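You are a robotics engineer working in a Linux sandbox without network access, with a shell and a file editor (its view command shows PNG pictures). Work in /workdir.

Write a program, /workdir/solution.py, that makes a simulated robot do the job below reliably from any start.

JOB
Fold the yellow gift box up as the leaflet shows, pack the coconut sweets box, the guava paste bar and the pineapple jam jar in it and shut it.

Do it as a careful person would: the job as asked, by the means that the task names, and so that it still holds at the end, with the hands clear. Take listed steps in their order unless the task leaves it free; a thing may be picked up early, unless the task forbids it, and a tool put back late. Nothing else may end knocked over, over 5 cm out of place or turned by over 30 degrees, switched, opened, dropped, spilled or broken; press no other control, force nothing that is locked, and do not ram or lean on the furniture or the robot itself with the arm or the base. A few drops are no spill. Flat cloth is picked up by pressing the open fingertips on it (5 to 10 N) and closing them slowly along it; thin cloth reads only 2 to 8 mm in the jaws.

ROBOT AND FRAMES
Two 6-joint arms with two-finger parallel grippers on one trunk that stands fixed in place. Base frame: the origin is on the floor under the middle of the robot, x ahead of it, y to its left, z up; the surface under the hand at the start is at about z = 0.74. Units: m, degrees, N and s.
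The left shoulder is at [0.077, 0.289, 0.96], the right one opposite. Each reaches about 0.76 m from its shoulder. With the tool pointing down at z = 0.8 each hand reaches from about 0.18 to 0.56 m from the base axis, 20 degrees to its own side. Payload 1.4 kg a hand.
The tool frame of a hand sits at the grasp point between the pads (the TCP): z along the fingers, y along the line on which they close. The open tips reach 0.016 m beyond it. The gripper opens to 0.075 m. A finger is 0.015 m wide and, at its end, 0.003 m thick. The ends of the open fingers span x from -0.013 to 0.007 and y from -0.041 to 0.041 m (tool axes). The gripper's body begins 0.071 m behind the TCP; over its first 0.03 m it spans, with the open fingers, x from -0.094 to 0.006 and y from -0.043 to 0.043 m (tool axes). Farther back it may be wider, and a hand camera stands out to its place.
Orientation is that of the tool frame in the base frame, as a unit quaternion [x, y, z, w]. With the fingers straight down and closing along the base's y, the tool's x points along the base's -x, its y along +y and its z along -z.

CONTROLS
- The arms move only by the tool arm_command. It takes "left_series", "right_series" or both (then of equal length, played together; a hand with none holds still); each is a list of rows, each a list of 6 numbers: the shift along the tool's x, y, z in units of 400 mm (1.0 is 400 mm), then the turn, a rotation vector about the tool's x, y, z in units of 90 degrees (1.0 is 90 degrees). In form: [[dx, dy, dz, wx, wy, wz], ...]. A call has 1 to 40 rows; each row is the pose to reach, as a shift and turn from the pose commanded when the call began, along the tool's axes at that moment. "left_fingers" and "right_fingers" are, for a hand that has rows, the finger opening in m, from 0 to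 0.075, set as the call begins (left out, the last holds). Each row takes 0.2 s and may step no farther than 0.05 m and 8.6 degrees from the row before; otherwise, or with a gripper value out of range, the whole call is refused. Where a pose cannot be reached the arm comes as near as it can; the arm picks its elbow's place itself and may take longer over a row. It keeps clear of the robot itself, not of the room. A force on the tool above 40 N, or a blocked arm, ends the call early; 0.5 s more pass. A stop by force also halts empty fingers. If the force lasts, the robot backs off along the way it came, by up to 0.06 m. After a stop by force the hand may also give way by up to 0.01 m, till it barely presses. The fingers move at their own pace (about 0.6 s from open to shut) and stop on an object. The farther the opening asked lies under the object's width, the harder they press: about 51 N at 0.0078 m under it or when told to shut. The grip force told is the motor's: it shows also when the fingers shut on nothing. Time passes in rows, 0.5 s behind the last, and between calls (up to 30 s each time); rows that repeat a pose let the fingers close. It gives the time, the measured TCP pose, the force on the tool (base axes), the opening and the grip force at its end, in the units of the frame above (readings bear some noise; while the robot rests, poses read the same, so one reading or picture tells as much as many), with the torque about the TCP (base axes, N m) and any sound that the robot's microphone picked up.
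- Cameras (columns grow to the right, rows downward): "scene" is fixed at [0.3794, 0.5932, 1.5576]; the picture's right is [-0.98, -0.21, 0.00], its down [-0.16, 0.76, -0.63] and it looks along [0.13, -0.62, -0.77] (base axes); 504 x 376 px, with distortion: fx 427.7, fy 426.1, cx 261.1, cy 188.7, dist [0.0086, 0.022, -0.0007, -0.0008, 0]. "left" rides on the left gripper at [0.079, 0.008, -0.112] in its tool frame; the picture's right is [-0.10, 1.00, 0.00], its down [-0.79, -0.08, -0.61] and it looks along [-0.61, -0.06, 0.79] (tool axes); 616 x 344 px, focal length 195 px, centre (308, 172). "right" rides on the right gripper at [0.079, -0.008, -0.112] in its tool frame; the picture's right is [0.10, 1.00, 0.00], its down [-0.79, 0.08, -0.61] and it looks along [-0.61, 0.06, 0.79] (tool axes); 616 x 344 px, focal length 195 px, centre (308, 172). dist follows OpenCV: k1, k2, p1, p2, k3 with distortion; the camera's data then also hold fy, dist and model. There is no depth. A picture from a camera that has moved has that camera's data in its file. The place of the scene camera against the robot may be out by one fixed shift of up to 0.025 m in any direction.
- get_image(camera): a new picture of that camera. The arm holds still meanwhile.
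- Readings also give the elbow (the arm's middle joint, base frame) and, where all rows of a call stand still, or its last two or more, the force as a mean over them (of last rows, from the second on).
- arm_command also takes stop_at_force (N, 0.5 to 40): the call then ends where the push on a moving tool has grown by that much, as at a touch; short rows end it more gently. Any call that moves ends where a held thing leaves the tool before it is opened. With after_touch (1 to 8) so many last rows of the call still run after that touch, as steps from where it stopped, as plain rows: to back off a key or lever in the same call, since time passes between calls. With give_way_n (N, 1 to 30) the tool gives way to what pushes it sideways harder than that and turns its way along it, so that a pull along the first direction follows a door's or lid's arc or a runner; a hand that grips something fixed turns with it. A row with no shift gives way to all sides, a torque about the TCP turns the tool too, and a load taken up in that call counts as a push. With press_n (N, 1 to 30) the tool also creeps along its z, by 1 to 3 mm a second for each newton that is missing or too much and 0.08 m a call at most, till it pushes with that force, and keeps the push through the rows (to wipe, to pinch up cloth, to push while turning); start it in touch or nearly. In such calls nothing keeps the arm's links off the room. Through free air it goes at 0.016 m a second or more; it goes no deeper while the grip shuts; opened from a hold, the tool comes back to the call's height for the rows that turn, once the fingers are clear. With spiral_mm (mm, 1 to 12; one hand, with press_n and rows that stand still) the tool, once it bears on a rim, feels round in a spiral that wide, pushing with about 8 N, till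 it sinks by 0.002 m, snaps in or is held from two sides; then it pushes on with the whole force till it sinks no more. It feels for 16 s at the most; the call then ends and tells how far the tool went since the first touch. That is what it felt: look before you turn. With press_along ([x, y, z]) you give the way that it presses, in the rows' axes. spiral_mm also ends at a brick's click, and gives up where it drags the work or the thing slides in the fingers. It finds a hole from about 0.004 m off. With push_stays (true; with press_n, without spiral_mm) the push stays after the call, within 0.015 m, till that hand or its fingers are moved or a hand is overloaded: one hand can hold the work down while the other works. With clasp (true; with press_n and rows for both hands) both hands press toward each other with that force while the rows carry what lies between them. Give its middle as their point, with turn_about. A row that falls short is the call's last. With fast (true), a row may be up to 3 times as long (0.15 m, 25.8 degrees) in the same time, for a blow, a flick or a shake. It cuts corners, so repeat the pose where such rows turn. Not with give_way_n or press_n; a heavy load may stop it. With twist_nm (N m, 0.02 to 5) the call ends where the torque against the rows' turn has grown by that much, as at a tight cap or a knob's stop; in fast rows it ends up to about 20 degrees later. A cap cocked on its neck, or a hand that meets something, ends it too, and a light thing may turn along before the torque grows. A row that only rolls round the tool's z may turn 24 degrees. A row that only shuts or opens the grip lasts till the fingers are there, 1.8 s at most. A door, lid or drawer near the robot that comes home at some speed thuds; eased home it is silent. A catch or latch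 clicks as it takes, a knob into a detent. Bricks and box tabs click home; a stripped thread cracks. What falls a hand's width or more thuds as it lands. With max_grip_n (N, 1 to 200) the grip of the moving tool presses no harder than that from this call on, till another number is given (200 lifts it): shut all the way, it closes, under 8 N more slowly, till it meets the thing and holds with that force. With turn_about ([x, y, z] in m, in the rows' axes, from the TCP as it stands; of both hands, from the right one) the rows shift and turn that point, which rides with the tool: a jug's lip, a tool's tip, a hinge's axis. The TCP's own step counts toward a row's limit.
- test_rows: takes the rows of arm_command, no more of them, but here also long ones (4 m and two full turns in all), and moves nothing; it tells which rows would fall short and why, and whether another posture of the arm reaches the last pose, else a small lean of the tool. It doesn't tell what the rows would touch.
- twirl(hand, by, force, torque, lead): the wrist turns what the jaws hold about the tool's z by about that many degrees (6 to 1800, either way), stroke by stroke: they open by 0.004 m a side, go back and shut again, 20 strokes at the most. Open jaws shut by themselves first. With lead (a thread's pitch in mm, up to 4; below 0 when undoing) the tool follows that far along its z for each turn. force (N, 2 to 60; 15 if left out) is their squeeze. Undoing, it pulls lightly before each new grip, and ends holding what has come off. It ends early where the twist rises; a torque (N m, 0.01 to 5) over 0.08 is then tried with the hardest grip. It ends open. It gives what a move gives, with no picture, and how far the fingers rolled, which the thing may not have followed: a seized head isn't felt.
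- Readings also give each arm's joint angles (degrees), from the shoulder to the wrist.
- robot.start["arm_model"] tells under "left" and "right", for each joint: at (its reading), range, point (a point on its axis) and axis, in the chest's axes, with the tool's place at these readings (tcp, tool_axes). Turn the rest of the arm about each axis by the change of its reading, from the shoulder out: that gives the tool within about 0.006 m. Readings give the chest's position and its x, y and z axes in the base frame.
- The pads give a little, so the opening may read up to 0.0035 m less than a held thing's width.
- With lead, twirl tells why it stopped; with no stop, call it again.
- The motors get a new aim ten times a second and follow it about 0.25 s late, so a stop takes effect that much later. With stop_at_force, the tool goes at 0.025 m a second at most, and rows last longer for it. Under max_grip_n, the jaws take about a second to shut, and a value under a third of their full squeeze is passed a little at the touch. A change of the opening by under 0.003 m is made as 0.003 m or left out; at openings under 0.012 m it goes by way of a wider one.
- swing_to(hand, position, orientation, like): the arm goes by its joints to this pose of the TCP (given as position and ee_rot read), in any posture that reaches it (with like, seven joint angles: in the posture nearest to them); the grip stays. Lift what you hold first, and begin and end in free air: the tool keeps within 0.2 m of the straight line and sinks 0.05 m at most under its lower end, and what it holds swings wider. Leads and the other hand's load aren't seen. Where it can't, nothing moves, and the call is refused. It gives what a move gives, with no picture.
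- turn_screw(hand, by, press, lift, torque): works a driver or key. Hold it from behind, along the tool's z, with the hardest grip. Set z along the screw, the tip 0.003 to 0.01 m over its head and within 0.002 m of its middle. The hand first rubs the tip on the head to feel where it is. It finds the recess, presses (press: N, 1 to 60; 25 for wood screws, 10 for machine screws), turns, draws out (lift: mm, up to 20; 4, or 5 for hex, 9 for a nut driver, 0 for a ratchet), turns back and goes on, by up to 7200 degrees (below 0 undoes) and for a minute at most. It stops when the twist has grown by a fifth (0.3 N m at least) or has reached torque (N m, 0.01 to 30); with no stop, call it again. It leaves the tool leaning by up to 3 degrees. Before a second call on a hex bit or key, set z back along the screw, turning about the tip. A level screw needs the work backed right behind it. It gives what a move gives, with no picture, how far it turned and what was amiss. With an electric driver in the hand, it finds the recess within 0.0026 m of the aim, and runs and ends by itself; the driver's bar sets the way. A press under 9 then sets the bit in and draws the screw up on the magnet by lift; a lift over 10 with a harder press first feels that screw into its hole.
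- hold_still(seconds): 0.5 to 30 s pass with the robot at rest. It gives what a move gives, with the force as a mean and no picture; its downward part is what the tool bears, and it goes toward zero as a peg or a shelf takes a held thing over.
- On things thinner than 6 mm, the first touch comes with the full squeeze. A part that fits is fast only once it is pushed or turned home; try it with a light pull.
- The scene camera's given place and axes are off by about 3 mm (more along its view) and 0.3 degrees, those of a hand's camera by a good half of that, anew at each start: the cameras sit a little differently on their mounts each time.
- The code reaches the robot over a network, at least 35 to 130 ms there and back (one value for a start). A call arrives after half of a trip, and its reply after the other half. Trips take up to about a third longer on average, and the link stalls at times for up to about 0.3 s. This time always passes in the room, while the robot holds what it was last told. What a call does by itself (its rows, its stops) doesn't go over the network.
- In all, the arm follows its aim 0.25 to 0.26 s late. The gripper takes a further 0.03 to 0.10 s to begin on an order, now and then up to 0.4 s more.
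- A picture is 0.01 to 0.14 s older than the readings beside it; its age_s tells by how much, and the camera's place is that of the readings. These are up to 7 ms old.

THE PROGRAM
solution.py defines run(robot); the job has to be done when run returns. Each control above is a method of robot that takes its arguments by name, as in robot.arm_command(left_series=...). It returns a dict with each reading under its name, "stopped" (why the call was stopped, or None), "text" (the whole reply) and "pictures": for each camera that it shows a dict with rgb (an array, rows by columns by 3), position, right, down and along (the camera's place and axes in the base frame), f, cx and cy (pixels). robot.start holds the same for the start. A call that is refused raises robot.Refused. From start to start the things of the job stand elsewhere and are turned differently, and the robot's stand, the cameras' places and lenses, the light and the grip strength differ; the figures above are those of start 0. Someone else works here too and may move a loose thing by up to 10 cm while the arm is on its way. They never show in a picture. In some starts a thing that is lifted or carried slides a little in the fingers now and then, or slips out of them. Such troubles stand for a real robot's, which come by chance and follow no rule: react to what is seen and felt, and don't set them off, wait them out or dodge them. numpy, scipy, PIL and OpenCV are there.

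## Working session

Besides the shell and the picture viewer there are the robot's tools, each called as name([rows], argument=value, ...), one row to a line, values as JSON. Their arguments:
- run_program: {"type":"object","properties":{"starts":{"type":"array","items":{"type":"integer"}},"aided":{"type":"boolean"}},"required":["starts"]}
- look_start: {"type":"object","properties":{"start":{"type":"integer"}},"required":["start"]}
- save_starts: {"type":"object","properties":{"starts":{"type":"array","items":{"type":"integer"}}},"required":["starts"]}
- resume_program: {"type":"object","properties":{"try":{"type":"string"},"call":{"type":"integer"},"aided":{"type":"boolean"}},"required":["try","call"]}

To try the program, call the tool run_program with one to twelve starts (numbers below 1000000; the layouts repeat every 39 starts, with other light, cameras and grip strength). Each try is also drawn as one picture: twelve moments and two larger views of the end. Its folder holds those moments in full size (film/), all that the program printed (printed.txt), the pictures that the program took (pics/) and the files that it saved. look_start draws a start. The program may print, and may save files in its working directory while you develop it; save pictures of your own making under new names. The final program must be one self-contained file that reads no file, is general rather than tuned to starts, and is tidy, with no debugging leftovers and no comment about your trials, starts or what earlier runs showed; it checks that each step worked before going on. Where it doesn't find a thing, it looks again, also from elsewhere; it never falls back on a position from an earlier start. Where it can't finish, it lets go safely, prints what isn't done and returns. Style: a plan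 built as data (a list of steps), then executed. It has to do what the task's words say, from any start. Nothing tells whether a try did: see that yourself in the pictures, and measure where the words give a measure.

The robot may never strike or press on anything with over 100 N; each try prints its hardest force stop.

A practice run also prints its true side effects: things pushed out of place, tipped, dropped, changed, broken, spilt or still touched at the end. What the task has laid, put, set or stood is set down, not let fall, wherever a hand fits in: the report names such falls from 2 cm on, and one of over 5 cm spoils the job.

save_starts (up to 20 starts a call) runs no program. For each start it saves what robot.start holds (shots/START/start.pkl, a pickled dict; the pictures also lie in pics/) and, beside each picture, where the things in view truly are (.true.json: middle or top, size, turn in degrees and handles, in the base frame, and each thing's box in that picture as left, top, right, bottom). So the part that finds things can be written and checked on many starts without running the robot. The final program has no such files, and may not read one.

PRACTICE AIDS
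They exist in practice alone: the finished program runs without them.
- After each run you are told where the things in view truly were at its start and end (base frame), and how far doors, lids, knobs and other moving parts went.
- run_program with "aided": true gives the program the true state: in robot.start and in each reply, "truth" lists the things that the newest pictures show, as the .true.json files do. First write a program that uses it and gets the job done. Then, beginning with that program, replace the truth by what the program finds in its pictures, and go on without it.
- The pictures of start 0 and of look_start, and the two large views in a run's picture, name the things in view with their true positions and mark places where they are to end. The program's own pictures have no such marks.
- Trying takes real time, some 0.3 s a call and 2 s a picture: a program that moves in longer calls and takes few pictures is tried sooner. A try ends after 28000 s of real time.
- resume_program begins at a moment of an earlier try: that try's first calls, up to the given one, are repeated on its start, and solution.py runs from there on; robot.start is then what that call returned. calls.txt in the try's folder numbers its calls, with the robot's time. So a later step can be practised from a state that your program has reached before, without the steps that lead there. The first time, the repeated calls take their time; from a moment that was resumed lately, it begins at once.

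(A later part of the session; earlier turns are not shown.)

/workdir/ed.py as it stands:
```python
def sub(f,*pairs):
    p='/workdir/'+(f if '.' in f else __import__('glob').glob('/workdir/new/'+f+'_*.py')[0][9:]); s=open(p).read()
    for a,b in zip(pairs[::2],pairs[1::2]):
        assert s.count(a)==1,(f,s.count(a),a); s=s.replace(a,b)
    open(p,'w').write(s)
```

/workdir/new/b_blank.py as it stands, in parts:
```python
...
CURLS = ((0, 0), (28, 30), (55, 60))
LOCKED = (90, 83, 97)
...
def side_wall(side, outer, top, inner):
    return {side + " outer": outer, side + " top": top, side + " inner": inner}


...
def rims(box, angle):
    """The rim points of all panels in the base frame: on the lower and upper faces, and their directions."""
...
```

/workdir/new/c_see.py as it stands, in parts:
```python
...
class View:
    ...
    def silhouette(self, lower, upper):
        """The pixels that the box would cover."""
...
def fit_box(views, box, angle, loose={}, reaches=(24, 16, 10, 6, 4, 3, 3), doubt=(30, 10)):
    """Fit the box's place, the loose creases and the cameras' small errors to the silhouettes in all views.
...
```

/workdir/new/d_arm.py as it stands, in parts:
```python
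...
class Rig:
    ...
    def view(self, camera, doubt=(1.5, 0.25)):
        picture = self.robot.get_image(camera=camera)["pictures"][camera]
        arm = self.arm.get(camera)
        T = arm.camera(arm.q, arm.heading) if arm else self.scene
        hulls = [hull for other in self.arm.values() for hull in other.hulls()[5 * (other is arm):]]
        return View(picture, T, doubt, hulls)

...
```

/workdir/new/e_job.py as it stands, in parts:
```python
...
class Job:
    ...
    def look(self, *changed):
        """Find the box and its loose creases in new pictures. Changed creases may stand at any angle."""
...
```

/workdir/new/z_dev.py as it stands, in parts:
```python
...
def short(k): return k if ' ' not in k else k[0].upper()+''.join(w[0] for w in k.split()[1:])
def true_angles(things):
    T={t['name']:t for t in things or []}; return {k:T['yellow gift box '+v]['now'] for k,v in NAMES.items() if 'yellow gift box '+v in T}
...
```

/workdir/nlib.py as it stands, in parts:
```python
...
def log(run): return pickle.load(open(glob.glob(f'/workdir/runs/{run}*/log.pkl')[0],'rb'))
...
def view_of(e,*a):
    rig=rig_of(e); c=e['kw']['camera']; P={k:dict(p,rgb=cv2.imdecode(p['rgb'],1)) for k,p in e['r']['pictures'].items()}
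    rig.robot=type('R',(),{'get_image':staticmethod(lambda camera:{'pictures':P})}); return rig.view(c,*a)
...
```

```bash
cd /workdir && cat ndry.py && cat nlib.py && ./nmk "last=99" && time python3 ndry.py "(9,21,(450,105,15))" 2>&1 | tail -50
```

```text
"""dry run of the plan against a kinematic mock: python3 ndry.py [yaw] [first] [last]"""
from ngeo import *
if not os.environ.get('P'): STIFFNESS*=1e6; FRICTION*=0
class Mock:
    class Refused(Exception): pass
    def __init__(s,k=7):
        s.k=k; s.start=st=start(k); s.arm={h:Arm(st,h) for h in HANDS}; s.r={k:v for k,v in st.items() if k!='pictures'}; s.cmd={h:a.chain(a.q)[0] for h,a in s.arm.items()}; s.bad={}; s.states=[]; s.rows=0
    def good(s,name):
        t=[t for t in things(s.k)+things(s.k,'right') if t['name']==name][0]; return pose((*t['centre'][:2],.75),rot('z',t['yaw']))
    def flag(s,what,v,extra=''):
        f=sys._getframe(2); w=[]
        while f.f_code.co_name not in('attempt','<module>'): w.append('%s:%d'%(f.f_code.co_name,f.f_lineno)); f=f.f_back
        w=[x for x in w if x.split(':')[0] not in('call','follow','move','stay','prepare')]
        if v<s.bad.get(what,(1e9,))[0]: s.bad[what]=(round(v),extra,'<'.join(w[-3:]),len(s.states))
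    def arm_command(s,**kw):
        hs=[h for h in HANDS if h+'_series' in kw]; n=len(kw[hs[0]+'_series']); s.rows+=n; J=s.job
        for h in hs:
            if h+'_fingers' in kw: s.r[h+'_gripper_width']=kw[h+'_fingers'] or (PLAN[s.spy.step].arguments[0].size[1]/1000 if PLAN[s.spy.step].action is pack and kw.get('max_grip_n') ==22 else .05 if kw.get('max_grip_n')==8 else .0025 if 'max_grip_n' in kw else 0)
        for i in range(n):
            for h in hs:
                a=s.arm[h]; row=np.array(kw[h+'_series'][i]); T=s.cmd[h]@pose(row[:3]*.4,spin(row[3:]*np.pi/2)); a.q,m=a.solve(T,a.q)
                if m<4: s.flag('reach '+h,m,np.degrees(a.q).round())
            if i==n-1 or i%3==2:
                P={h:arm_parts(h,a.q,s.r[h+'_gripper_width']) for h,a in s.arm.items()}; s.states.append((P,J.box,dict(J.angle)))
                d=dist(P['left'],P['right'],far=.02)
                if d[1]: s.flag('arms',d[0]*1000,d[1:])
                for h in hs:
                    V=verts(P[h])
                    if V[:,1].min()<-.46: s.flag('wall',V[:,1].min()*1000)
                    if bodyx(P[h])<.175: s.flag('trunk '+h,bodyx(P[h])*1000)
                    if lowest(P[h])<.755: s.flag('table '+h,lowest(P[h])*1000-740)
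                    d=dist(P[h],GOODP,far=.01)
                    if d[1] and s.spy.step<13: s.flag('goods '+h,d[0]*1000,d[1:])
                    names=[f.f_code.co_name for f,_ in __import__('traceback').walk_stack(None)]
                    d=dist([p for p in P[h] if 'travel' in names or p[0].name!='finger'],box_parts(J.box,J.angle),far=.022 if "travel" in names else .012)
                    if d[1] and 'carry' not in names: s.flag(('travel ' if 'travel' in names else 'box ')+h,d[0]*1000,d[1:])
        for h in hs:
            a=s.arm[h]; s.cmd[h]=T=a.chain(a.q)[0]
            s.r[h+'_position']=T[:3,3].tolist(); s.r[h+'_ee_rot']=Rotation.from_matrix(T[:3,:3]).as_quat().tolist(); s.r[h+'_joint angles']=np.degrees(np.insert(a.q,2,0)).tolist()
        return dict(s.r,stopped=None,text='click' if kw.get('max_grip_n')==60 and J.rig.robot.step==12 or abs(J.rig.arm[hs[0]].push[2]+7)<.01 and J.rig.arm[hs[0]].width<1 else '')
    def hold_still(s,seconds): return dict(s.r,stopped=None,text='')
def dry(first=1,last=99,box=(450,105,15),k=7,quiet=False):
    M=Mock(k); spy=M.spy=Spy(M); J=M.job=Dev(spy); J.box=place(*box); J.edge=306; SPY[:]=[spy]; J.rig.view=lambda c:None
    J.rig.move({h:J.rig.arm[h].route(PARK[h]) for h in HANDS})
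    for i,step in list(enumerate(PLAN))[1:last+1]:
        spy.step=i; M.bad={}; M.rows=0; n=len(M.states); ok=attempt(J,step)
        if i==2: J.angle['front']=52
        if i==3: J.angle["lid"]=float(os.environ.get("LID",6))
        if i>=first:
            print(i,step.text,'' if ok else 'FAIL','rows',M.rows,'states',n)
            for w,v in M.bad.items(): print('     ',w,*v)
        if not ok: break
    return M
if __name__=='__main__':
    M=dry(*eval(sys.argv[1]) if len(sys.argv)>1 else ())
    if len(sys.argv)>2: sheet([draw(*M.states[i],eye=eval(sys.argv[3]) if len(sys.argv)>3 else (-.1,-.5,.45),f=700,size=(420,320)) for i in eval(sys.argv[2])])
"""offline helpers for the new sources"""
import glob,sys,os,json,pickle,time
for _f in sorted(glob.glob('/workdir/new/*.py')): exec(compile(open(_f).read(),_f,'exec'))
np.set_printoptions(precision=2, suppress=True, linewidth=200)
def start(s): return pickle.load(open(f'/workdir/shots/{s}/start.pkl','rb'))
def log(run): return pickle.load(open(glob.glob(f'/workdir/runs/{run}*/log.pkl')[0],'rb'))
def things(s,cam='scene'): return json.load(open(glob.glob(f'/workdir/shots/{s}/pics/*{cam}.true.json')[0]))['things']
def sheet(ims,name='v/a.png',n=3):
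    H=max(i.shape[0] for i in ims); W=max(i.shape[1] for i in ims); ims=[np.pad(i,((0,H-i.shape[0]),(0,W-i.shape[1]),(0,0))) for i in ims]
    ims=ims+[ims[0]*0]*(-len(ims)%n); cv2.imwrite(name,np.vstack([np.hstack(ims[i:i+n]) for i in range(0,len(ims),n)])[...,::-1])
def overlay(view,box,angle,k=1,text=''):
    im=cv2.resize(view.picture['rgb'],None,fx=k,fy=k,interpolation=cv2.INTER_AREA if k<1 else cv2.INTER_CUBIC)
    px,ah=view.project(rims(box,angle)[1])
    for p in (px[ah]+.5)*k-.5:
        if 0<=p[0]<im.shape[1]-1 and 0<=p[1]<im.shape[0]-1: im[int(p[1]+.5),int(p[0]+.5)]=(0,0,255)
    cv2.putText(im,text,(4,14),0,.45,(255,0,255),1); return im
_S7=start(7)
def rig_of(e):
    rig=Rig.__new__(Rig); rig.arm={h:Arm(_S7,h) for h in HANDS}; rig.scene=e['scene']
    for h,d in e['arm'].items(): rig.arm[h].__dict__.update(d); rig.arm[h].errors=np.r_[d['errors'],0,0,0][:17]
    return rig
def view_of(e,*a):
    rig=rig_of(e); c=e['kw']['camera']; P={k:dict(p,rgb=cv2.imdecode(p['rgb'],1)) for k,p in e['r']['pictures'].items()}
    rig.robot=type('R',(),{'get_image':staticmethod(lambda camera:{'pictures':P})}); return rig.view(c,*a)
def truth_of(e): return true_box(e['r']['truth']),true_angles(e['r']['truth'])
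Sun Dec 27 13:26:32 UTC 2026
9 raise the left wall  rows 72 states 344
10 lock the left wall  rows 123 states 371
      travel left 8 ('finger', 'left top') travel:43<lock_side:287 414
      box left -7 ('body', 'left inner') shut_like_book:222<roll_straight:234<lock_side:283 384
11 raise the right wall  rows 134 states 416
      box left 7 ('j5', 'tuck') pinch:107<hold:153 442
12 lock the right wall  rows 118 states 466
      box left 7 ('j5', 'tuck') hold:157 467
      travel right 16 ('finger', 'right wing') travel:43<lock_side:287 508
      box right -6 ('body', 'right inner') shut_like_book:222<roll_straight:234<lock_side:283 493
13 pack the coconut sweets box  rows 174 states 510
      box right 9 ('body', 'lid') pack:112 569
14 pack the guava paste bar  rows 126 states 574
      box right 9 ('body', 'lid') pack:112 616
15 pack the pineapple jam jar  rows 121 states 621
      box right 8 ('body', 'lid') pack:112 661
16 turn the box back  rows 74 states 666
17 fold the right wing in  rows 124 states 693
      arms 2 ('body', 'body') fold_flap:154 738
18 fold the left wing in  rows 155 states 738
      arms 2 ('body', 'body') fold_flap:154 793
19 fold the tuck flap  rows 144 states 794
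      travel left 16 ('finger', 'left wing') approach:75<pinch:104<hold:153 814
      travel right 20 ('finger', 'tuck') travel:43<approach:75<fold_tuck:8 830
20 shut the lid  rows 162 states 847
      box left 10 ('body', 'tuck') shut_lid:62 884
21 press the lid home  rows 48 states 908
real	0m11.257s
user	0m11.011s
sys	0m0.226s
```

```bash
cd /workdir && cat ed.py && for V in "(-60, s * 90, 130), 25, 0, 180" "(-70, s * 95, 120), 22, 0, 180" "(-60, s * 100, 130), 25, -s * 15, 180"; do cp new/f_fold.py /tmp/f.bak; python3 - <<E
from ed import sub
sub('f',"(-35, s * 65, 140), 25, 0, 180","$V")
E
echo "== $V"; python3 ndry.py "(17,18,(450,105,15))" 2>&1 | tail -8; cp /tmp/f.bak new/f_fold.py; done
```

```text
def sub(f,*pairs):
    p='/workdir/'+(f if '.' in f else __import__('glob').glob('/workdir/new/'+f+'_*.py')[0][9:]); s=open(p).read()
    for a,b in zip(pairs[::2],pairs[1::2]):
        assert s.count(a)==1,(f,s.count(a),a); s=s.replace(a,b)
    open(p,'w').write(s)
== (-60, s * 90, 130), 25, 0, 180
17 fold the right wing in  rows 124 states 693
18 fold the left wing in  rows 155 states 738
== (-70, s * 95, 120), 22, 0, 180
17 fold the right wing in  rows 125 states 693
18 fold the left wing in  rows 156 states 739
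== (-60, s * 100, 130), 25, -s * 15, 180
17 fold the right wing in  rows 124 states 693
18 fold the left wing in  rows 155 states 738
```

```bash
cd /workdir && python3 - <<E
from ed import sub
sub('f',"(-35, s * 65, 140), 25, 0, 180","(-60, s * 90, 130), 25, 0, 180")
E
./nmk "last=12,run='089_start201',first=9"
```

```text
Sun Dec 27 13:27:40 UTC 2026
resume 089_start201 268
```

resume_program(try="089_start201", call=268, aided=true)

```text
start 201: the program ran to its end; ended at 690 s after 159 calls; force stops 0; side effects: none; picture: runs/092_start201/film.png
truly, at the start (base frame, m): yellow gift box middle [0.48, 0.069, 0.741], turned -105.0 degrees; coconut sweets box middle [0.566, -0.212, 0.765], turned -77.0 degrees; yellow gift box inside top [0.484, 0.068, 0.743], turned -105.0 degrees; guava paste bar middle [0.483, -0.228, 0.762], turned -77.0 degrees; pineapple jam jar middle [0.402, -0.243, 0.769], turned -80.0 degrees; yellow gift box right front ear middle [0.371, -0.025, 0.741], turned to -0.0 degrees (shut 90.0, open 0.0); yellow gift box front wall middle [0.402, 0.09, 0.741], turned to 0.0 degrees (shut 90.0, open 0.0); yellow gift box right inner wall middle [0.432, -0.106, 0.741], turned to 0.0 degrees (shut 90.0, open 0.0); sweets board middle [0.483, -0.228, 0.745], turned -80.0 degrees; yellow gift box right wall top middle [0.44, -0.079, 0.741], turned to 0.0 degrees (shut 90.0, open 0.0); yellow gift box right outer wall middle [0.447, -0.051, 0.741], turned to -0.0 degrees (shut 90.0, open 0.0); yellow gift box left front ear middle [0.434, 0.205, 0.741], turned to -0.0 degrees (shut 90.0, open 0.0); yellow gift box right back ear middle [0.526, -0.068, 0.741], turned to 0.0 degrees (shut 90.0, open 0.0); yellow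 gift box left outer wall middle [0.513, 0.188, 0.741], turned to -0.0 degrees (shut 90.0, open 0.0); yellow gift box back wall middle [0.56, 0.047, 0.741], turned to -0.0 degrees (shut 90.0, open 0.0); yellow gift box left wall top middle [0.521, 0.216, 0.741], turned to 0.0 degrees (shut 90.0, open 0.0)
truly, at the end (base frame, m): yellow gift box middle [0.494, 0.195, 0.741], turned -83.0 degrees; coconut sweets box middle [0.566, -0.212, 0.765], turned -77.0 degrees; yellow gift box inside top [0.498, 0.196, 0.743], turned -83.0 degrees; guava paste bar middle [0.483, -0.228, 0.762], turned -77.0 degrees; pineapple jam jar middle [0.402, -0.243, 0.769], turned -80.0 degrees; yellow gift box left wall top middle [0.483, 0.29, 0.793], turned to 80.1 degrees (shut 90.0, open 0.0); sweets board middle [0.483, -0.228, 0.745], turned -80.0 degrees; yellow gift box left lid wing middle [0.536, 0.306, 0.849], turned to 0.5 degrees (shut 90.0, open 0.0); yellow gift box left outer wall middle [0.482, 0.293, 0.767], turned to 89.5 degrees (shut 90.0, open 0.0); yellow gift box left inner wall middle [0.483, 0.286, 0.769], turned to 99.0 degrees (shut 90.0, open 0.0); yellow gift box front wall middle [0.437, 0.189, 0.767], turned to 88.7 degrees (shut 90.0, open 0.0); yellow gift box tuck flap middle [0.545, 0.201, 0.924], turned to 0.5 degrees (shut 90.0, open 0.0); yellow gift box lid middle [0.549, 0.202, 0.847], turned to 4.4 degrees (shut 90.0, open 0.0); yellow gift box back wall middle [0.551, 0.202, 0.767], turned to 88.5 degrees (shut 90.0, open 0.0); yellow gift box right front ear middle [0.473, 0.097, 0.766], turned to 89.8 degrees (shut 90.0, open 0.0); yellow gift box right inner wall middle [0.515, 0.015, 0.743], turned to 0.7 degrees (shut 90.0, open 0.0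)
truly, parts that move: yellow gift box right front ear turns from 90 (shut) to 0 (open) degrees: -0 at the start, -0 to 89.9 on the way, 89.8 at the end; yellow gift box front wall turns from 90 (shut) to 0 (open) degrees: 0 at the start, 0 to 89 on the way, 88.7 at the end; yellow gift box right inner wall turns from 90 (shut) to 0 (open) degrees: 0 at the start, 0 to 0.8 on the way, 0.7 at the end; yellow gift box right wall top turns from 90 (shut) to 0 (open) degrees: 0 at the start, 0 to 1 on the way, 0.9 at the end; yellow gift box right outer wall turns from 90 (shut) to 0 (open) degrees: -0 at the start, -0 to 2.2 on the way, 0.6 at the end; yellow gift box left front ear turns from 90 (shut) to 0 (open) degrees: -0 at the start, -0 to 93.4 on the way, 89.5 at the end; yellow gift box right back ear turns from 90 (shut) to 0 (open) degrees: 0 at the start, 0 to 89 on the way, 88.8 at the end; yellow gift box left outer wall turns from 90 (shut) to 0 (open) degrees: -0 at the start, -0 to 90.6 on the way, 89.5 at the end
raise the left wall: the left outer crease stands at only 24 degrees
9 FAIL n293 t485 (456,156,4) front56 Lo41
raise the left wall: the left outer crease stands at only 25 degrees
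9 FAIL n325 t534 (460,158,4) front56 Lo44
lock the left wall: the wall sprang back
10 FAIL n401 t647 (438,155,7) back88 Lfe90 Lbe90 Lo90 Lt80 Li99
lock the left wall: the right hand has no card between its fingers
10 FAIL n412 t667 (470,176,6) front89 back88 Lo90 Lt80 Li99
lock the left wall: the right hand has no card between its fingers
10 FAIL n427 t689 (493,195,6) front89 back88 Lo90 Lt80 Li99
```

```bash
cd /workdir && cat lk.py lu.py; ls runs | tail -50; cat runs/092_start201/detail.txt
```

```text
"""python3 lk.py RUN n [changed,..]: replay the look that ends at call n; estimate in blue, truth in red"""
from nlib import *
L={e['n']:e for e in log(sys.argv[1])}; ims=[]
for n in map(int,sys.argv[2].split(',')):
    E=[L[k] for k in (n-2,n-1,n)]; e=E[0]; V=[view_of(x) for x in E]; A=dict(e['angle']); B=None; TA={}
    for k in range(n-12,n+1):
        if k in L: b,a=truth_of(L[k]); B=B if b is None else b; TA.update(a)
    J=Dev.__new__(Dev); J.rig=rig_of(e); it=iter(V); J.rig.view=lambda c:next(it); J.box=e['box']; J.angle=A; J.loose=set(e['loose']); J.grip=e['grip'] and Grip(*e['grip'])
    try: Job.look(J,*(sys.argv[3].split(',') if len(sys.argv)>3 else ()))
    except Trouble as t: print(t)
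    print(n,(planar(J.box)-planar(e.get('gauge',np.eye(4))@B)).round(1),' '.join('%s %.0f>%.0f/%.0f'%(short(k),e['angle'][k],J.angle[k],TA.get(k,-99)) for k in sorted(J.loose)))
    for v in V:
        im=v.picture['rgb'].copy(); k=~v.other&~v.card; im[k]=im[k]//2+(0,40,0); v.picture=dict(v.picture,rgb=im); ims.append(overlay(v,J.box,J.angle))
sheet(ims)
"""python3 lu.py RUN n1,n2: show the pictures of the looks that begin at calls n with the estimate made from them"""
from nlib import *
L={e['n']:e for e in log(sys.argv[1])}; ims=[]
for n in map(int,sys.argv[2].split(',')):
    after=L.get(n+3,L[n]); 
    for k in (n,n+1,n+2):
        v=view_of(L[k]); ims.append(overlay(v,after['box'],after['angle'],1,str(k)) if len(sys.argv)<4 else v.picture['rgb'])
sheet(ims)
070_start10
071_start10
072_start10
073_start10
074_start10
075_start10
076_start10
077_start10
078_start10
079_start10
080_start10
081_start41
081_start56
081_start71
081_start77
082_start117
082_start118
082_start139
082_start155
083_start120
083_start121
083_start122
083_start123
083_start125
083_start126
084_start123
085_start123
086_start125
086_start15
086_start16
086_start17
086_start29
087_start200
087_start201
087_start202
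087_start203
087_start204
087_start205
088_start201
089_start201
089_start206
089_start207
089_start208
089_start209
089_start210
089_start211
089_start212
090_start201
091_start206
092_start201
  look 283 [-3.  2.  0.] Lt27 Li29
  look 293 [-1.  8.  0.] Lo-27 Lt27 Li29
9 FAIL n293 t485 (456,156,4) front56 Lo41
  look 297 [-2.  0.  0.] Lo-30 Li29
  look 306 [-2.  1.  0.] Lo-27 Lt27 Li29
  look 315 [-3.  1.  0.] Lo-20 Lt27 Li29
  look 325 [-1.  6. -0.] Lo-27 Lt27 Li29
9 FAIL n325 t534 (460,158,4) front56 Lo44
  look 329 [-2.  0.  0.] Li29
  look 338 [-2.  2.  0.] Lo-27 Lt27 Li29
  look 347 [-3.  1.  0.] Lt27 Li29
9 ok n347 t566 (468,158,4) back82 Lo47
  look 394 [-2.  2.  0.] Lt-80 Li-99
10 FAIL n401 t647 (438,155,7) back88 Lfe90 Lbe90 Lo90 Lt80 Li99
  look 405 [0. 2. 0.] front-20 Lt-80
10 FAIL n412 t667 (470,176,6) front89 back88 Lo90 Lt80 Li99
  look 416 [-0.  1.  0.] front-28 Lt-80
  look 420 [-1.  2.  0.] front-19 Lt-80
10 FAIL n427 t689 (493,195,6) front89 back88 Lo90 Lt80 Li99
```

```bash
cd /workdir && cat > w6.py <<'E'
"""score of each side-wall shape in logged looks"""
from nlib import *
from multiprocessing import Pool
def one(run):
    out=[]
    try: L={e['n']:e for e in log(run)}
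    except Exception: return out
    for n,e in L.items():
        if e['name']=='get_image' and e['kw']['camera']=='left' and n+2 in L and L[n+2]['name']=='get_image' and e['step'] in (9,10,11,12):
            w=[x[0] for x in e['where']]
            if 'approach' in w or 'carry' in w or 'pinch' in w: continue
            side='left' if e['step']<11 else 'right'
            V=[view_of(L[k]) for k in (n,n+1,n+2)]; TA={}
            for k in range(n-12,n+3):
                if k in L and L[k]['r'].get('truth'): TA.update(true_angles(L[k]['r']['truth']))
            A=dict(e['angle']); name=side+' outer'
            loose={k:12 if k==name else 5 for k in sorted((set(e['loose'])|{name})-{e['grip'] and e['grip'][1]})}
            box=fit_box(V,e['box'],A,loose)[0]
            def score(o):
                sh=rims(box,{**A,**o})[:2]; return sum(np.sum(v.vote[v.silhouette(*sh)>0]) for v in V)
            res=[]
            for curl in CURLS:
                s=[(score(side_wall(side,a,*curl)),a) for a in np.arange(0,91,5.)]; res.append(max(s))
            res.append((score(side_wall(side,*LOCKED)),90)); top=max(res)[0]
            out.append('%s %d %-10s true %s | '%(run,n,w[-1] if w else '',' '.join('%3.0f'%TA.get(side+k,-1) for k in (' outer',' top',' inner')))+'  '.join('%2.0f:%5.0f'%(a,s-top) for s,a in res))
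    return out
if __name__=='__main__':
    with Pool(8) as p:
        for o in p.imap(one,sys.argv[1:]): print('\n'.join(o))
E
nproc; time python3 w6.py 092_start201 090_start201 089_start201 083_start123 084_start123 085_start123 086_start15 086_start16 086_start17 086_start29 086_start125 083_start120 083_start121
```

```text
2
092_start201 281 raise_side true  41   1   1 | 40: -144  20:    0  20: -524  90:-1734
092_start201 291 look       true  41   1   1 | 45:    0  20:    0   5: -524  90:-2414
092_start201 313 raise_side true  45   1   1 | 45: -207  25:    0  20: -718  90:-1973
092_start201 323 look       true  44   1   1 | 50: -207  20:    0  15: -614  90:-2442
092_start201 345 raise_side true  47   1   1 | 45: -131  25:    0  20: -864  90:-2021
092_start201 355 lock_side  true  46   1   1 | 50:    0  25:  -90  25: -552  90:-1993
092_start201 361 lock_side  true  46   1   1 | 50:    0  35:  -45  25: -535  90: -793
092_start201 367 lock_side  true  46   1   1 | 50:    0  35:   -9  25: -547  90: -843
092_start201 392 lock_side  true  90  80  99 | 90:    0  90:  -39  90:  -91  90:   -9
090_start201 281 raise_side true  41   1   1 | 40:    0  20:  -55  25: -543  90:-1617
089_start201 281 raise_side true  -1  -1  -1 | 40:  -26  20:    0  20: -490  90:-1628
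089_start201 316 lock_side  true  -1  -1  -1 | 85:    0  75: -223  85: -980  90:-1079
089_start201 322 lock_side  true  -1  -1  -1 | 75:  -34  75:    0  75: -275  90: -490
089_start201 328 lock_side  true  -1  -1  -1 | 75:  -64  75:    0  75: -238  90: -478
089_start201 354 lock_side  true  -1  -1  -1 | 75: -493  55:    0  55: -552  90:-1261
089_start201 395 lock_side  true  -1  -1  -1 | 90:    0  75:  -83  80: -946  90:-1021
089_start201 401 lock_side  true  -1  -1  -1 | 85:    0  70: -263  80:-1280  90:-1406
089_start201 407 lock_side  true  -1  -1  -1 | 85:    0  65: -177  80:-1186  90:-1319
089_start201 433 lock_side  true  -1  -1  -1 | 90:    0  90: -119  90: -614  90: -640
089_start201 460 lock_side  true  -1  -1  -1 | 90:    0  70: -106  80: -929  90:-1009
089_start201 466 lock_side  true  -1  -1  -1 | 85:    0  70: -235  80:-1167  90:-1278
089_start201 472 lock_side  true  -1  -1  -1 | 85:    0  65: -253  80:-1242  90:-1375
083_start123 271 raise_side true  42   1   1 | 40:    0  20: -150  25: -667  90:-2622
083_start123 318 lock_side  true  90  70 107 | 90:   -2  90:    0  90:   -8  90:   -2
083_start123 324 lock_side  true  90  70 106 | 90:   -8  90:    0  90:  -25  90:  -11
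083_start123 330 lock_side  true  90  70 106 | 90:  -17  90:    0  90:  -30  90:  -15
083_start123 336 lock_side  true  90  70 105 | 90:   -6  90:    0  90:  -13  90:   -3
083_start123 356 lock_side  true  50  52  58 | 65:-1147  55:  -39  55:    0  90:-1891
083_start123 400 lock_side  true  89 -43  -2 | 85:    0  70: -244  75:-1229  90:-1409
084_start123 366 lock_side  true  50  52  58 | 55: -767  50: -371  50:    0  90: -999
084_start123 390 lock_side  true  90  74 105 | 90: -115  90: -125  90:  -90  90:    0
084_start123 396 lock_side  true  90  80  99 | 90: -139  90: -140  90:  -85  90:    0
084_start123 426 raise_side true  42   1   1 | 40:  -31  20:    0  20:-1203  90:-2940
084_start123 464 lock_side  true  90  80  99 | 90: -464  90:   -7  90:   -3  90:    0
084_start123 470 lock_side  true  90  82  98 | 90: -453  90:  -13  90:   -6  90:    0
085_start123 366 lock_side  true  50  52  58 | 55: -636  50: -346  50:    0  90: -827
085_start123 391 lock_side  true  90  84  96 | 90: -125  90: -130  90:  -88  90:    0
086_start15 297 raise_side true  41   1   1 | 40:    0  25:  -69  25: -488  90:-1825
086_start15 329 lock_side  true  90  81  98 | 90: -180  90: -189  90:  -78  90:    0
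086_start15 359 raise_side true  42   1   1 | 40:  -22  20:    0  20: -476  90:-1375
086_start15 391 lock_side  true  90  80  99 | 90:    0  90:    0  90:    0  90:    0
086_start16 281 raise_side true  41   1   1 | 40:    0  20: -194  25: -351  90:-1028
086_start16 314 lock_side  true  90  80  99 | 90: -161  90: -158  90:  -81  90:    0
086_start16 344 raise_side true  43   1   1 | 45: -251  20:    0  20: -632  90:-1614
086_start16 377 lock_side  true  90  79 100 | 90: -119  90:  -10  90:   -3  90:    0
086_start16 383 lock_side  true  90  82  98 | 90: -115  90:   -8  90:   -2  90:    0
086_start17 285 raise_side true  41   1   1 | 40:    0  25: -250  25:-1274  90:-2389
086_start17 315 lock_side  true  90  80  98 | 90: -715  90: -221  90:  -92  90:    0
086_start17 345 raise_side true  43   1   1 | 45: -123  20:    0  25: -576  90:-1821
086_start17 373 lock_side  true  90  80  99 | 90:    0  90:    0  90:    0  90:    0
086_start29 281 raise_side true  41   1   1 | 40:    0  25:  -93  25: -471  90:-1304
086_start29 316 lock_side  true  90  80  99 | 90: -263  90: -263  90:  -77  90:    0
086_start29 346 raise_side true  41   1   1 | 40:    0  20: -169  25: -401  90:-1364
086_start29 378 lock_side  true  90  81  98 | 90:    0  90:    0  90:    0  90:    0
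086_start125 281 raise_side true  42   1   1 | 40:    0  25: -286  30: -643  90:-2058
086_start125 311 lock_side  true  90  81  98 | 90: -192  90: -191  90:  -76  90:    0
086_start125 341 raise_side true  41   1   1 | 40:    0  20: -458  25:-1554  90:-2675
086_start125 374 lock_side  true  90  79 100 | 90: -122  90:   -1  90:    0  90:    0
086_start125 380 lock_side  true  90  81  98 | 90:  -68  90:    0  90:  -15  90:  -14
083_start120 308 raise_side true  41   1   1 | 40: -219  20:    0  20: -605  90:-2378
083_start120 340 lock_side  true  90  80  99 | 90: -183  90: -194  90:  -86  90:    0
083_start120 370 raise_side true  43   1   1 | 45:  -74  20:    0  20:-1210  90:-2438
083_start120 402 lock_side  true  90  80  99 | 90:  -31  90:    0  90:    0  90:    0
083_start121 284 raise_side true  42   1   1 | 40:    0  25:  -42  25: -389  90:-1468
083_start121 314 lock_side  true  90  81  98 | 90: -109  90: -109  90:  -75  90:    0
083_start121 344 raise_side true  43   1   1 | 40:    0  20: -251  25:-1036  90:-1878
083_start121 378 lock_side  true  90  80  99 | 90: -686  90:  -36  90:   -3  90:    0
083_start121 384 lock_side  true  90  82  97 | 90: -638  90:  -32  90:   -4  90:    0
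real	0m19.655s
user	0m35.063s
sys	0m1.998s
```

```bash
cd /workdir && python3 - <<'E'
from ed import sub
sub('b',"CURLS = ((0, 0), (28, 30), (55, 60))\nLOCKED = (90, 83, 97)","STRAIGHT, CURLED, LOCKED = (0, 0), (55, 60), (83, 97)")
sub('b',"""def side_wall(side, outer, top, inner):
    return {side + " outer": outer, side + " top": top, side + " inner": inner}""",
"""def side_wall(side, outer, shape):
    return {side + " outer": outer, side + " top": shape[0], side + " inner": shape[1]}""")
sub('c',"""        shape = rims(box, option)[:2]
        return sum(np.sum(view.vote[view.silhouette(*shape) > 0]) for view in views) - 0.3 * abs(option[name] - angle[name])
""","""        shape = rims(box, option)[:2]
        surprise = sum((0.3 if crease == name else 1) * abs(option[crease] - angle[crease]) for crease in angle)
        return sum(np.sum(view.vote[view.silhouette(*shape) > 0]) for view in views) - surprise
""",
"""        options = [side_wall(side, a, *curl) for a in np.arange(0, 91, 5.0) for curl in CURLS] + [side_wall(side, *LOCKED)]
""","""        options = [side_wall(side, a, shape) for a in np.arange(0, 91, 5.0) for shape in (STRAIGHT, CURLED)]
        options.append(side_wall(side, 90, LOCKED))
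""")
sub('f',"""    for rolled, r, low, down in stages:
""","""    job.angle.update(side_wall(side, 90, LOCKED))
    for rolled, r, low, down in stages:
""",
"""def lock_side(job, side):
""","""def is_rolled(job, side):
    job.look(side + " outer")
    return job.angle[side + " outer"] > 72 and job.angle[side + " inner"] > 45


def lock_side(job, side):
""",
"""    job.look(side + " outer")
    if job.angle[side + " outer"] < 72:
        job.rig.clicks = 0""","""    if not is_rolled(job, side):
        job.rig.clicks = 0""",
"""    job.angle.update(side_wall(side, *LOCKED))
    for force""","""    for force""",
"""        job.look(side + " outer")
        if job.angle[side + " outer"] < 72 or job.angle[side + " inner"] < 45:
""","""        if not is_rolled(job, side):
""",
"{**side_wall(side, *LOCKED), side","{**side_wall(side, 90, LOCKED), side")
E
./nmk "last=12,run='089_start201',first=9"; python3 ndry.py "(9,12,(450,105,15))" | tail -12
```

```text
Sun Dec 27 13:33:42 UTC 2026
resume 089_start201 268
9 raise the left wall  rows 72 states 344
10 lock the left wall  rows 123 states 371
      travel left 8 ('finger', 'left top') travel:43<lock_side:291 414
      box left -2 ('j5', 'tuck') sink_tabs:263<lock_side:289 390
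11 raise the right wall  rows 134 states 416
      box left 7 ('j5', 'tuck') pinch:107<hold:153 442
12 lock the right wall  rows 118 states 466
      box left 7 ('j5', 'tuck') hold:157 467
      travel right 16 ('finger', 'right wing') travel:43<lock_side:291 508
      box right -1 ('body', 'tuck') sink_tabs:275<lock_side:289 506
```

resume_program(try="089_start201", call=268, aided=true)

```text
start 201: the program ran to its end; ended at 624 s after 129 calls; force stops 0; side effects: sweets box front is still touched; picture: runs/093_start201/film.png
truly, at the start (base frame, m): yellow gift box middle [0.48, 0.069, 0.741], turned -105.0 degrees; coconut sweets box middle [0.566, -0.212, 0.765], turned -77.0 degrees; yellow gift box inside top [0.484, 0.068, 0.743], turned -105.0 degrees; guava paste bar middle [0.483, -0.228, 0.762], turned -77.0 degrees; pineapple jam jar middle [0.402, -0.243, 0.769], turned -80.0 degrees; yellow gift box right front ear middle [0.371, -0.025, 0.741], turned to -0.0 degrees (shut 90.0, open 0.0); yellow gift box front wall middle [0.402, 0.09, 0.741], turned to 0.0 degrees (shut 90.0, open 0.0); yellow gift box right inner wall middle [0.432, -0.106, 0.741], turned to 0.0 degrees (shut 90.0, open 0.0); sweets board middle [0.483, -0.228, 0.745], turned -80.0 degrees; yellow gift box right wall top middle [0.44, -0.079, 0.741], turned to 0.0 degrees (shut 90.0, open 0.0); yellow gift box right outer wall middle [0.447, -0.051, 0.741], turned to -0.0 degrees (shut 90.0, open 0.0); yellow gift box left front ear middle [0.434, 0.205, 0.741], turned to -0.0 degrees (shut 90.0, open 0.0); yellow gift box right back ear middle [0.526, -0.068, 0.741], turned to 0.0 degrees (shut 90.0, open 0.0); yellow gift box left outer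 wall middle [0.513, 0.188, 0.741], turned to -0.0 degrees (shut 90.0, open 0.0); yellow gift box back wall middle [0.56, 0.047, 0.741], turned to -0.0 degrees (shut 90.0, open 0.0); yellow gift box left wall top middle [0.521, 0.216, 0.741], turned to 0.0 degrees (shut 90.0, open 0.0)
truly, at the end (base frame, m): yellow gift box middle [0.429, 0.201, 0.742], turned -86.0 degrees; coconut sweets box middle [0.566, -0.212, 0.765], turned -77.0 degrees; yellow gift box inside top [0.433, 0.201, 0.743], turned -86.0 degrees; pineapple jam jar middle [0.402, -0.243, 0.769], turned -80.0 degrees; yellow gift box right wall top middle [0.435, 0.106, 0.794], turned to 82.9 degrees (shut 90.0, open 0.0); yellow gift box right front ear middle [0.403, 0.104, 0.767], turned to 89.5 degrees (shut 90.0, open 0.0); yellow gift box left inner wall middle [0.423, 0.292, 0.769], turned to 98.6 degrees (shut 90.0, open 0.0); yellow gift box right inner wall middle [0.435, 0.11, 0.769], turned to 96.2 degrees (shut 90.0, open 0.0); yellow gift box right outer wall middle [0.435, 0.103, 0.768], turned to 89.5 degrees (shut 90.0, open 0.0); yellow gift box left wall top middle [0.423, 0.296, 0.793], turned to 80.5 degrees (shut 90.0, open 0.0); yellow gift box left outer wall middle [0.423, 0.299, 0.767], turned to 89.5 degrees (shut 90.0, open 0.0); yellow gift box front wall middle [0.372, 0.197, 0.767], turned to 89.6 degrees (shut 90.0, open 0.0); yellow gift box right lid wing middle [0.488, 0.099, 0.849], turned to 0.2 degrees (shut 90.0, open 0.0); yellow gift box right back ear middle [0.467, 0.108, 0.767], turned to 89.5 degrees (shut 90.0, open 0.0); yellow gift box lid middle [0.482, 0.205, 0.848], turned to 5.2 degrees (shut 90.0, open 0.0); yellow gift box left lid wing middle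 [0.475, 0.31, 0.849], turned to 0.5 degrees (shut 90.0, open 0.0)
truly, parts that move: yellow gift box right front ear turns from 90 (shut) to 0 (open) degrees: -0 at the start, -0 to 90.1 on the way, 89.5 at the end; yellow gift box front wall turns from 90 (shut) to 0 (open) degrees: 0 at the start, 0 to 89.8 on the way, 89.6 at the end; yellow gift box right inner wall turns from 90 (shut) to 0 (open) degrees: 0 at the start, 0 to 109.8 on the way, 96.2 at the end; yellow gift box right wall top turns from 90 (shut) to 0 (open) degrees: 0 at the start, 0 to 99.1 on the way, 82.9 at the end; yellow gift box right outer wall turns from 90 (shut) to 0 (open) degrees: -0 at the start, -0 to 90.5 on the way, 89.5 at the end; yellow gift box left front ear turns from 90 (shut) to 0 (open) degrees: -0 at the start, -0 to 93.6 on the way, 89.5 at the end; yellow gift box right back ear turns from 90 (shut) to 0 (open) degrees: 0 at the start, 0 to 90.1 on the way, 89.5 at the end; yellow gift box left outer wall turns from 90 (shut) to 0 (open) degrees: -0 at the start, -0 to 90.6 on the way, 89.5 at the end
```

```bash
cd /workdir && cat runs/093_start201/detail.txt; python3 w3.py 093_start201 2>&1 | tail; ./nmk "last=99,run='089_start206',first=16"
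```

```text
9 ok n283 t466 (459,154,4) Lo41
10 ok n325 t525 (457,156,4) Lfe90 Lbe90 Lo90 Lt80 Li99
11 ok n355 t569 (426,208,5) front90 Ro43
  ! 373 stopped in row 3 (right hand): the held thing left [('lock_side', 1203)]
  look 397 [-2.  6.  0.] 
12 ok n397 t623 (429,200,3) Ro90 Rt83 Ri96
087_start204   88.2/5.9 u53.2   89.0/4.4 u53.1
087_start205   90.0/5.4 u50.5   89.0/5.2 u52.4
089_start201   89.1/7.4 u50.4
089_start206   87.5/2.9 u57.0   89.0/0.6 u56.4
089_start207   84.9/3.3 u61.2   89.0/-0.0 u56.9
089_start208   87.2/3.0 u57.4   89.0/0.1 u56.8
089_start209   87.2/4.8 u55.9   89.0/1.8 u55.4
089_start210   85.8/4.4 u58.7   89.0/1.0 u56.1
089_start211   88.9/6.1 u51.9   89.0/4.2 u53.3
089_start212   87.4/2.6 u57.6   89.0/-0.4 u57.2
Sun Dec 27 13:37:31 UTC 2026
resume 089_start206 467
```

resume_program(try="089_start206", call=467, aided=true)

```text
start 206: the program ran to its end; ended at 983 s after 151 calls; force stops 0; side effects: none; picture: runs/094_start206/film.png
truly, at the start (base frame, m): yellow gift box middle [0.458, 0.094, 0.741], turned -80.0 degrees; coconut sweets box middle [0.603, -0.145, 0.765], turned -55.0 degrees; yellow gift box inside top [0.462, 0.095, 0.743], turned -80.0 degrees; guava paste bar middle [0.531, -0.19, 0.762], turned -55.0 degrees; pineapple jam jar middle [0.462, -0.234, 0.769], turned -58.0 degrees; yellow gift box front wall middle [0.378, 0.08, 0.741], turned to 0.0 degrees (shut 90.0, open 0.0); yellow gift box left front ear middle [0.358, 0.197, 0.741], turned to -0.0 degrees (shut 90.0, open 0.0); yellow gift box right front ear middle [0.399, -0.038, 0.741], turned to -0.0 degrees (shut 90.0, open 0.0); yellow gift box left outer wall middle [0.436, 0.216, 0.741], turned to -0.0 degrees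 (shut 90.0, open 0.0); yellow gift box left wall top middle [0.431, 0.244, 0.741], turned to 0.0 degrees (shut 90.0, open 0.0); sweets board middle [0.531, -0.19, 0.745], turned -58.0 degrees; yellow gift box right inner wall middle [0.49, -0.085, 0.741], turned to 0.0 degrees (shut 90.0, open 0.0); yellow gift box right outer wall middle [0.48, -0.028, 0.741], turned to -0.0 degrees (shut 90.0, open 0.0); yellow gift box left inner wall middle [0.426, 0.272, 0.741], turned to 0.0 degrees (shut 90.0, open 0.0); yellow gift box right wall top middle [0.485, -0.057, 0.741], turned to 0.0 degrees (shut 90.0, open 0.0); yellow gift box back wall middle [0.539, 0.108, 0.741], turned to -0.0 degrees (shut 90.0, open 0.0)
truly, at the end (base frame, m): yellow gift box left wall top middle [0.349, 0.187, 0.793], turned to 84.2 degrees (shut 90.0, open 0.0); yellow gift box left outer wall middle [0.346, 0.19, 0.767], turned to 89.5 degrees (shut 90.0, open 0.0); yellow gift box left inner wall middle [0.351, 0.184, 0.768], turned to 95.0 degrees (shut 90.0, open 0.0); sweets board middle [0.531, -0.19, 0.745], turned -58.0 degrees; yellow gift box lid middle [0.415, 0.119, 0.79], turned to 91.1 degrees (shut 90.0, open 0.0); yellow gift box back wall middle [0.455, 0.157, 0.767], turned to 91.3 degrees (shut 90.0, open 0.0); yellow gift box front wall middle [0.373, 0.079, 0.767], turned to 89.2 degrees (shut 90.0, open 0.0); yellow gift box right wall top middle [0.48, 0.05, 0.793], turned to 80.3 degrees (shut 90.0, open 0.0); yellow gift box right outer wall middle [0.482, 0.047, 0.767], turned to 89.5 degrees (shut 90.0, open 0.0); yellow gift box right inner wall middle [0.478, 0.052, 0.769], turned to 98.8 degrees (shut 90.0, open 0.0)
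truly, parts that move: yellow gift box front wall turns from 90 (shut) to 0 (open) degrees: 0 at the start, 0 to 89.8 on the way, 89.2 at the end; yellow gift box left front ear turns from 90 (shut) to 0 (open) degrees: -0 at the start, -0 to 90 on the way, 89.5 at the end; yellow gift box right front ear turns from 90 (shut) to 0 (open) degrees: -0 at the start, -0 to 89.5 on the way, 89.5 at the end; yellow gift box left outer wall turns from 90 (shut) to 0 (open) degrees: -0 at the start, -0 to 90.5 on the way, 89.5 at the end; yellow gift box left wall top turns from 90 (shut) to 0 (open) degrees: 0 at the start, 0 to 85 on the way, 84.2 at the end; yellow gift box right inner wall turns from 90 (shut) to 0 (open) degrees: 0 at the start, 0 to 99 on the way, 98.8 at the end; yellow gift box right outer wall turns from 90 (shut) to 0 (open) degrees: -0 at the start, -0 to 89.5 on the way, 89.5 at the end; yellow gift box left inner wall turns from 90 (shut) to 0 (open) degrees: 0 at the start, 0 to 96.2 on the way, 95 at the end
END 618 982.9 lid est 100.5
```

```bash
cd /workdir && cat runs/094_start206/detail.txt; cat w4.py; python3 w4.py 094_start206; python3 - <<'E'
from nlib import *
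L=log('094_start206')
for a,b in zip(L,L[1:]):
    if a['name']=='get_image' and b['name']!='get_image' and a['step'] in (17,18,19,20):
        T=true_angles(a['r']['truth']); print(a['n'],a['step'],[w[0] for w in a['where']],' '.join('%s %.0f/%.0f'%(short(k),b['angle'][k],T.get(k,-1)) for k in('left wing','right wing','lid','tuck')))
E
```

```text
  look 472 [3. 7. 0.] 
  look 479 [4. 6. 0.] 
16 ok n483 t758 (398,28,0) 
  look 488 [5. 7. 1.] 
  look 497 [5. 4. 1.] 
  look 508 [4. 5. 1.] 
17 ok n508 t800 (400,32,1) Rw86
  look 517 [5. 6. 0.] 
  look 525 [5. 7. 1.] 
  look 536 [5. 5. 1.] 
18 ok n536 t853 (399,29,0) Lw86
  look 545 [6. 6. 1.] 
  look 552 [3. 8. 1.] 
  look 557 [5. 8. 0.] 
  look 568 [3. 6. 1.] 
19 ok n568 t910 (425,115,-10) tuck52
  look 573 [2. 6. 0.] 
  look 582 [5. 7. 0.] 
  look 607 [ 4. 10.  1.] 
20 ok n607 t968 (414,118,43) lid91 Rw89
  look 611 [4. 7. 1.] 
  look 618 [ 4. 10.  1.] lid9
21 ok n618 t982 (414,118,43) lid91
from nlib import *
import re
pat=sys.argv[1:] or ['runs/08[2-9]_*','runs/09*']
for r in sorted(sum(map(glob.glob,pat),[])):
    try: L=log(r[5:])
    except Exception: continue
    src=open(r+'/solution.py').read().split('\n'); row={}
    for e in L:
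        if e['step'] in(17,18) and e['name']=='arm_command' and len(e['where'])<=2 and e['where'][-1][0]=='fold_flap' and ('for a in angles' in src[e['where'][-1][1]-1] or e['where'][0][0] in('bend_flap','sweep')):
            h='right' if e['step']==17 else 'left'; rig=rig_of(e); a=rig.arm[h]; a.read(e['r']); o=rig.arm[OTHER[h]]; o.read(e['r'])
            C=e['box']@crease_frame(h+' wing',e['angle']); p=1000*apply(inv(C)@a.pose(),TIP); d=1000*inv(C)[:3,:3]@(o.pose()-o.goal)[:3,3]
            t=true_angles(e['r'].get('truth')).get(h+' wing')
            row.setdefault(h[0],[]).append('%2.0f@%3.0f%s'%(np.hypot(p[0],p[2]),np.degrees(np.arctan2(p[2],p[0]))%360,'' if t is None else '=%3.0f'%t))
            if len(row[h[0]])%3==0 and len(sys.argv)<2: row[h[0]][-1]+=' h%+.0f,%+.0f'%(d[0],d[2])
    if row: print(r[5:].replace('start','').ljust(8),*[k+' '+' '.join(v) for k,v in row.items()],sep=' | ')
488 17 ['look', 'look', 'approach', 'pinch', 'hold', 'prepare'] Lw 0/1 Rw 0/0 lid 2/0 tuck 0/1
497 17 ['look', 'look', 'approach', 'fold_flap'] Lw 0/1 Rw 0/0 lid 2/2 tuck 0/-0
508 17 ['look', 'look', 'fold_flap'] Lw 0/1 Rw 83/86 lid 2/1 tuck 0/-1
517 18 ['look', 'look', 'approach', 'pinch', 'hold', 'prepare'] Lw 0/1 Rw 83/86 lid 2/1 tuck 0/-0
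525 18 ['look', 'look', 'approach', 'fold_flap'] Lw 0/1 Rw 83/86 lid 2/1 tuck 0/-0
536 18 ['look', 'look', 'fold_flap'] Lw 87/86 Rw 83/86 lid 2/1 tuck 0/1
545 19 ['look', 'look', 'approach', 'pinch', 'hold', 'prepare'] Lw 87/86 Rw 83/86 lid 3/1 tuck 0/1
552 19 ['look', 'look', 'carry', 'hold', 'prepare'] Lw 87/86 Rw 83/-1 lid 3/1 tuck 0/1
557 19 ['look', 'look', 'approach', 'fold_tuck'] Lw 87/86 Rw 83/86 lid 3/1 tuck 0/1
568 19 ['look', 'look', 'fold_tuck'] Lw 87/86 Rw 83/86 lid 0/1 tuck 56/52
573 20 ['look', 'look', 'carry', 'hold', 'prepare'] Lw 87/86 Rw 83/-1 lid 1/1 tuck 55/52
582 20 ['look', 'look', 'approach', 'shut_lid'] Lw 87/86 Rw 83/86 lid 1/1 tuck 54/52
607 20 ['look', 'look', 'shut_lid'] Lw 87/-1 Rw 83/89 lid 88/91 tuck 90/-1
```

```bash
cd /workdir && python3 w4.py runs/094_start206; cp -r new new_ctx11a; ./nmk "last=99"
```

```text
094_206  | r 33@ 39= 35 32@ 93= 98 28@149=146 | l 31@ 41= 37 34@100=105 30@150=147
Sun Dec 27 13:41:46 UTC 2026
```

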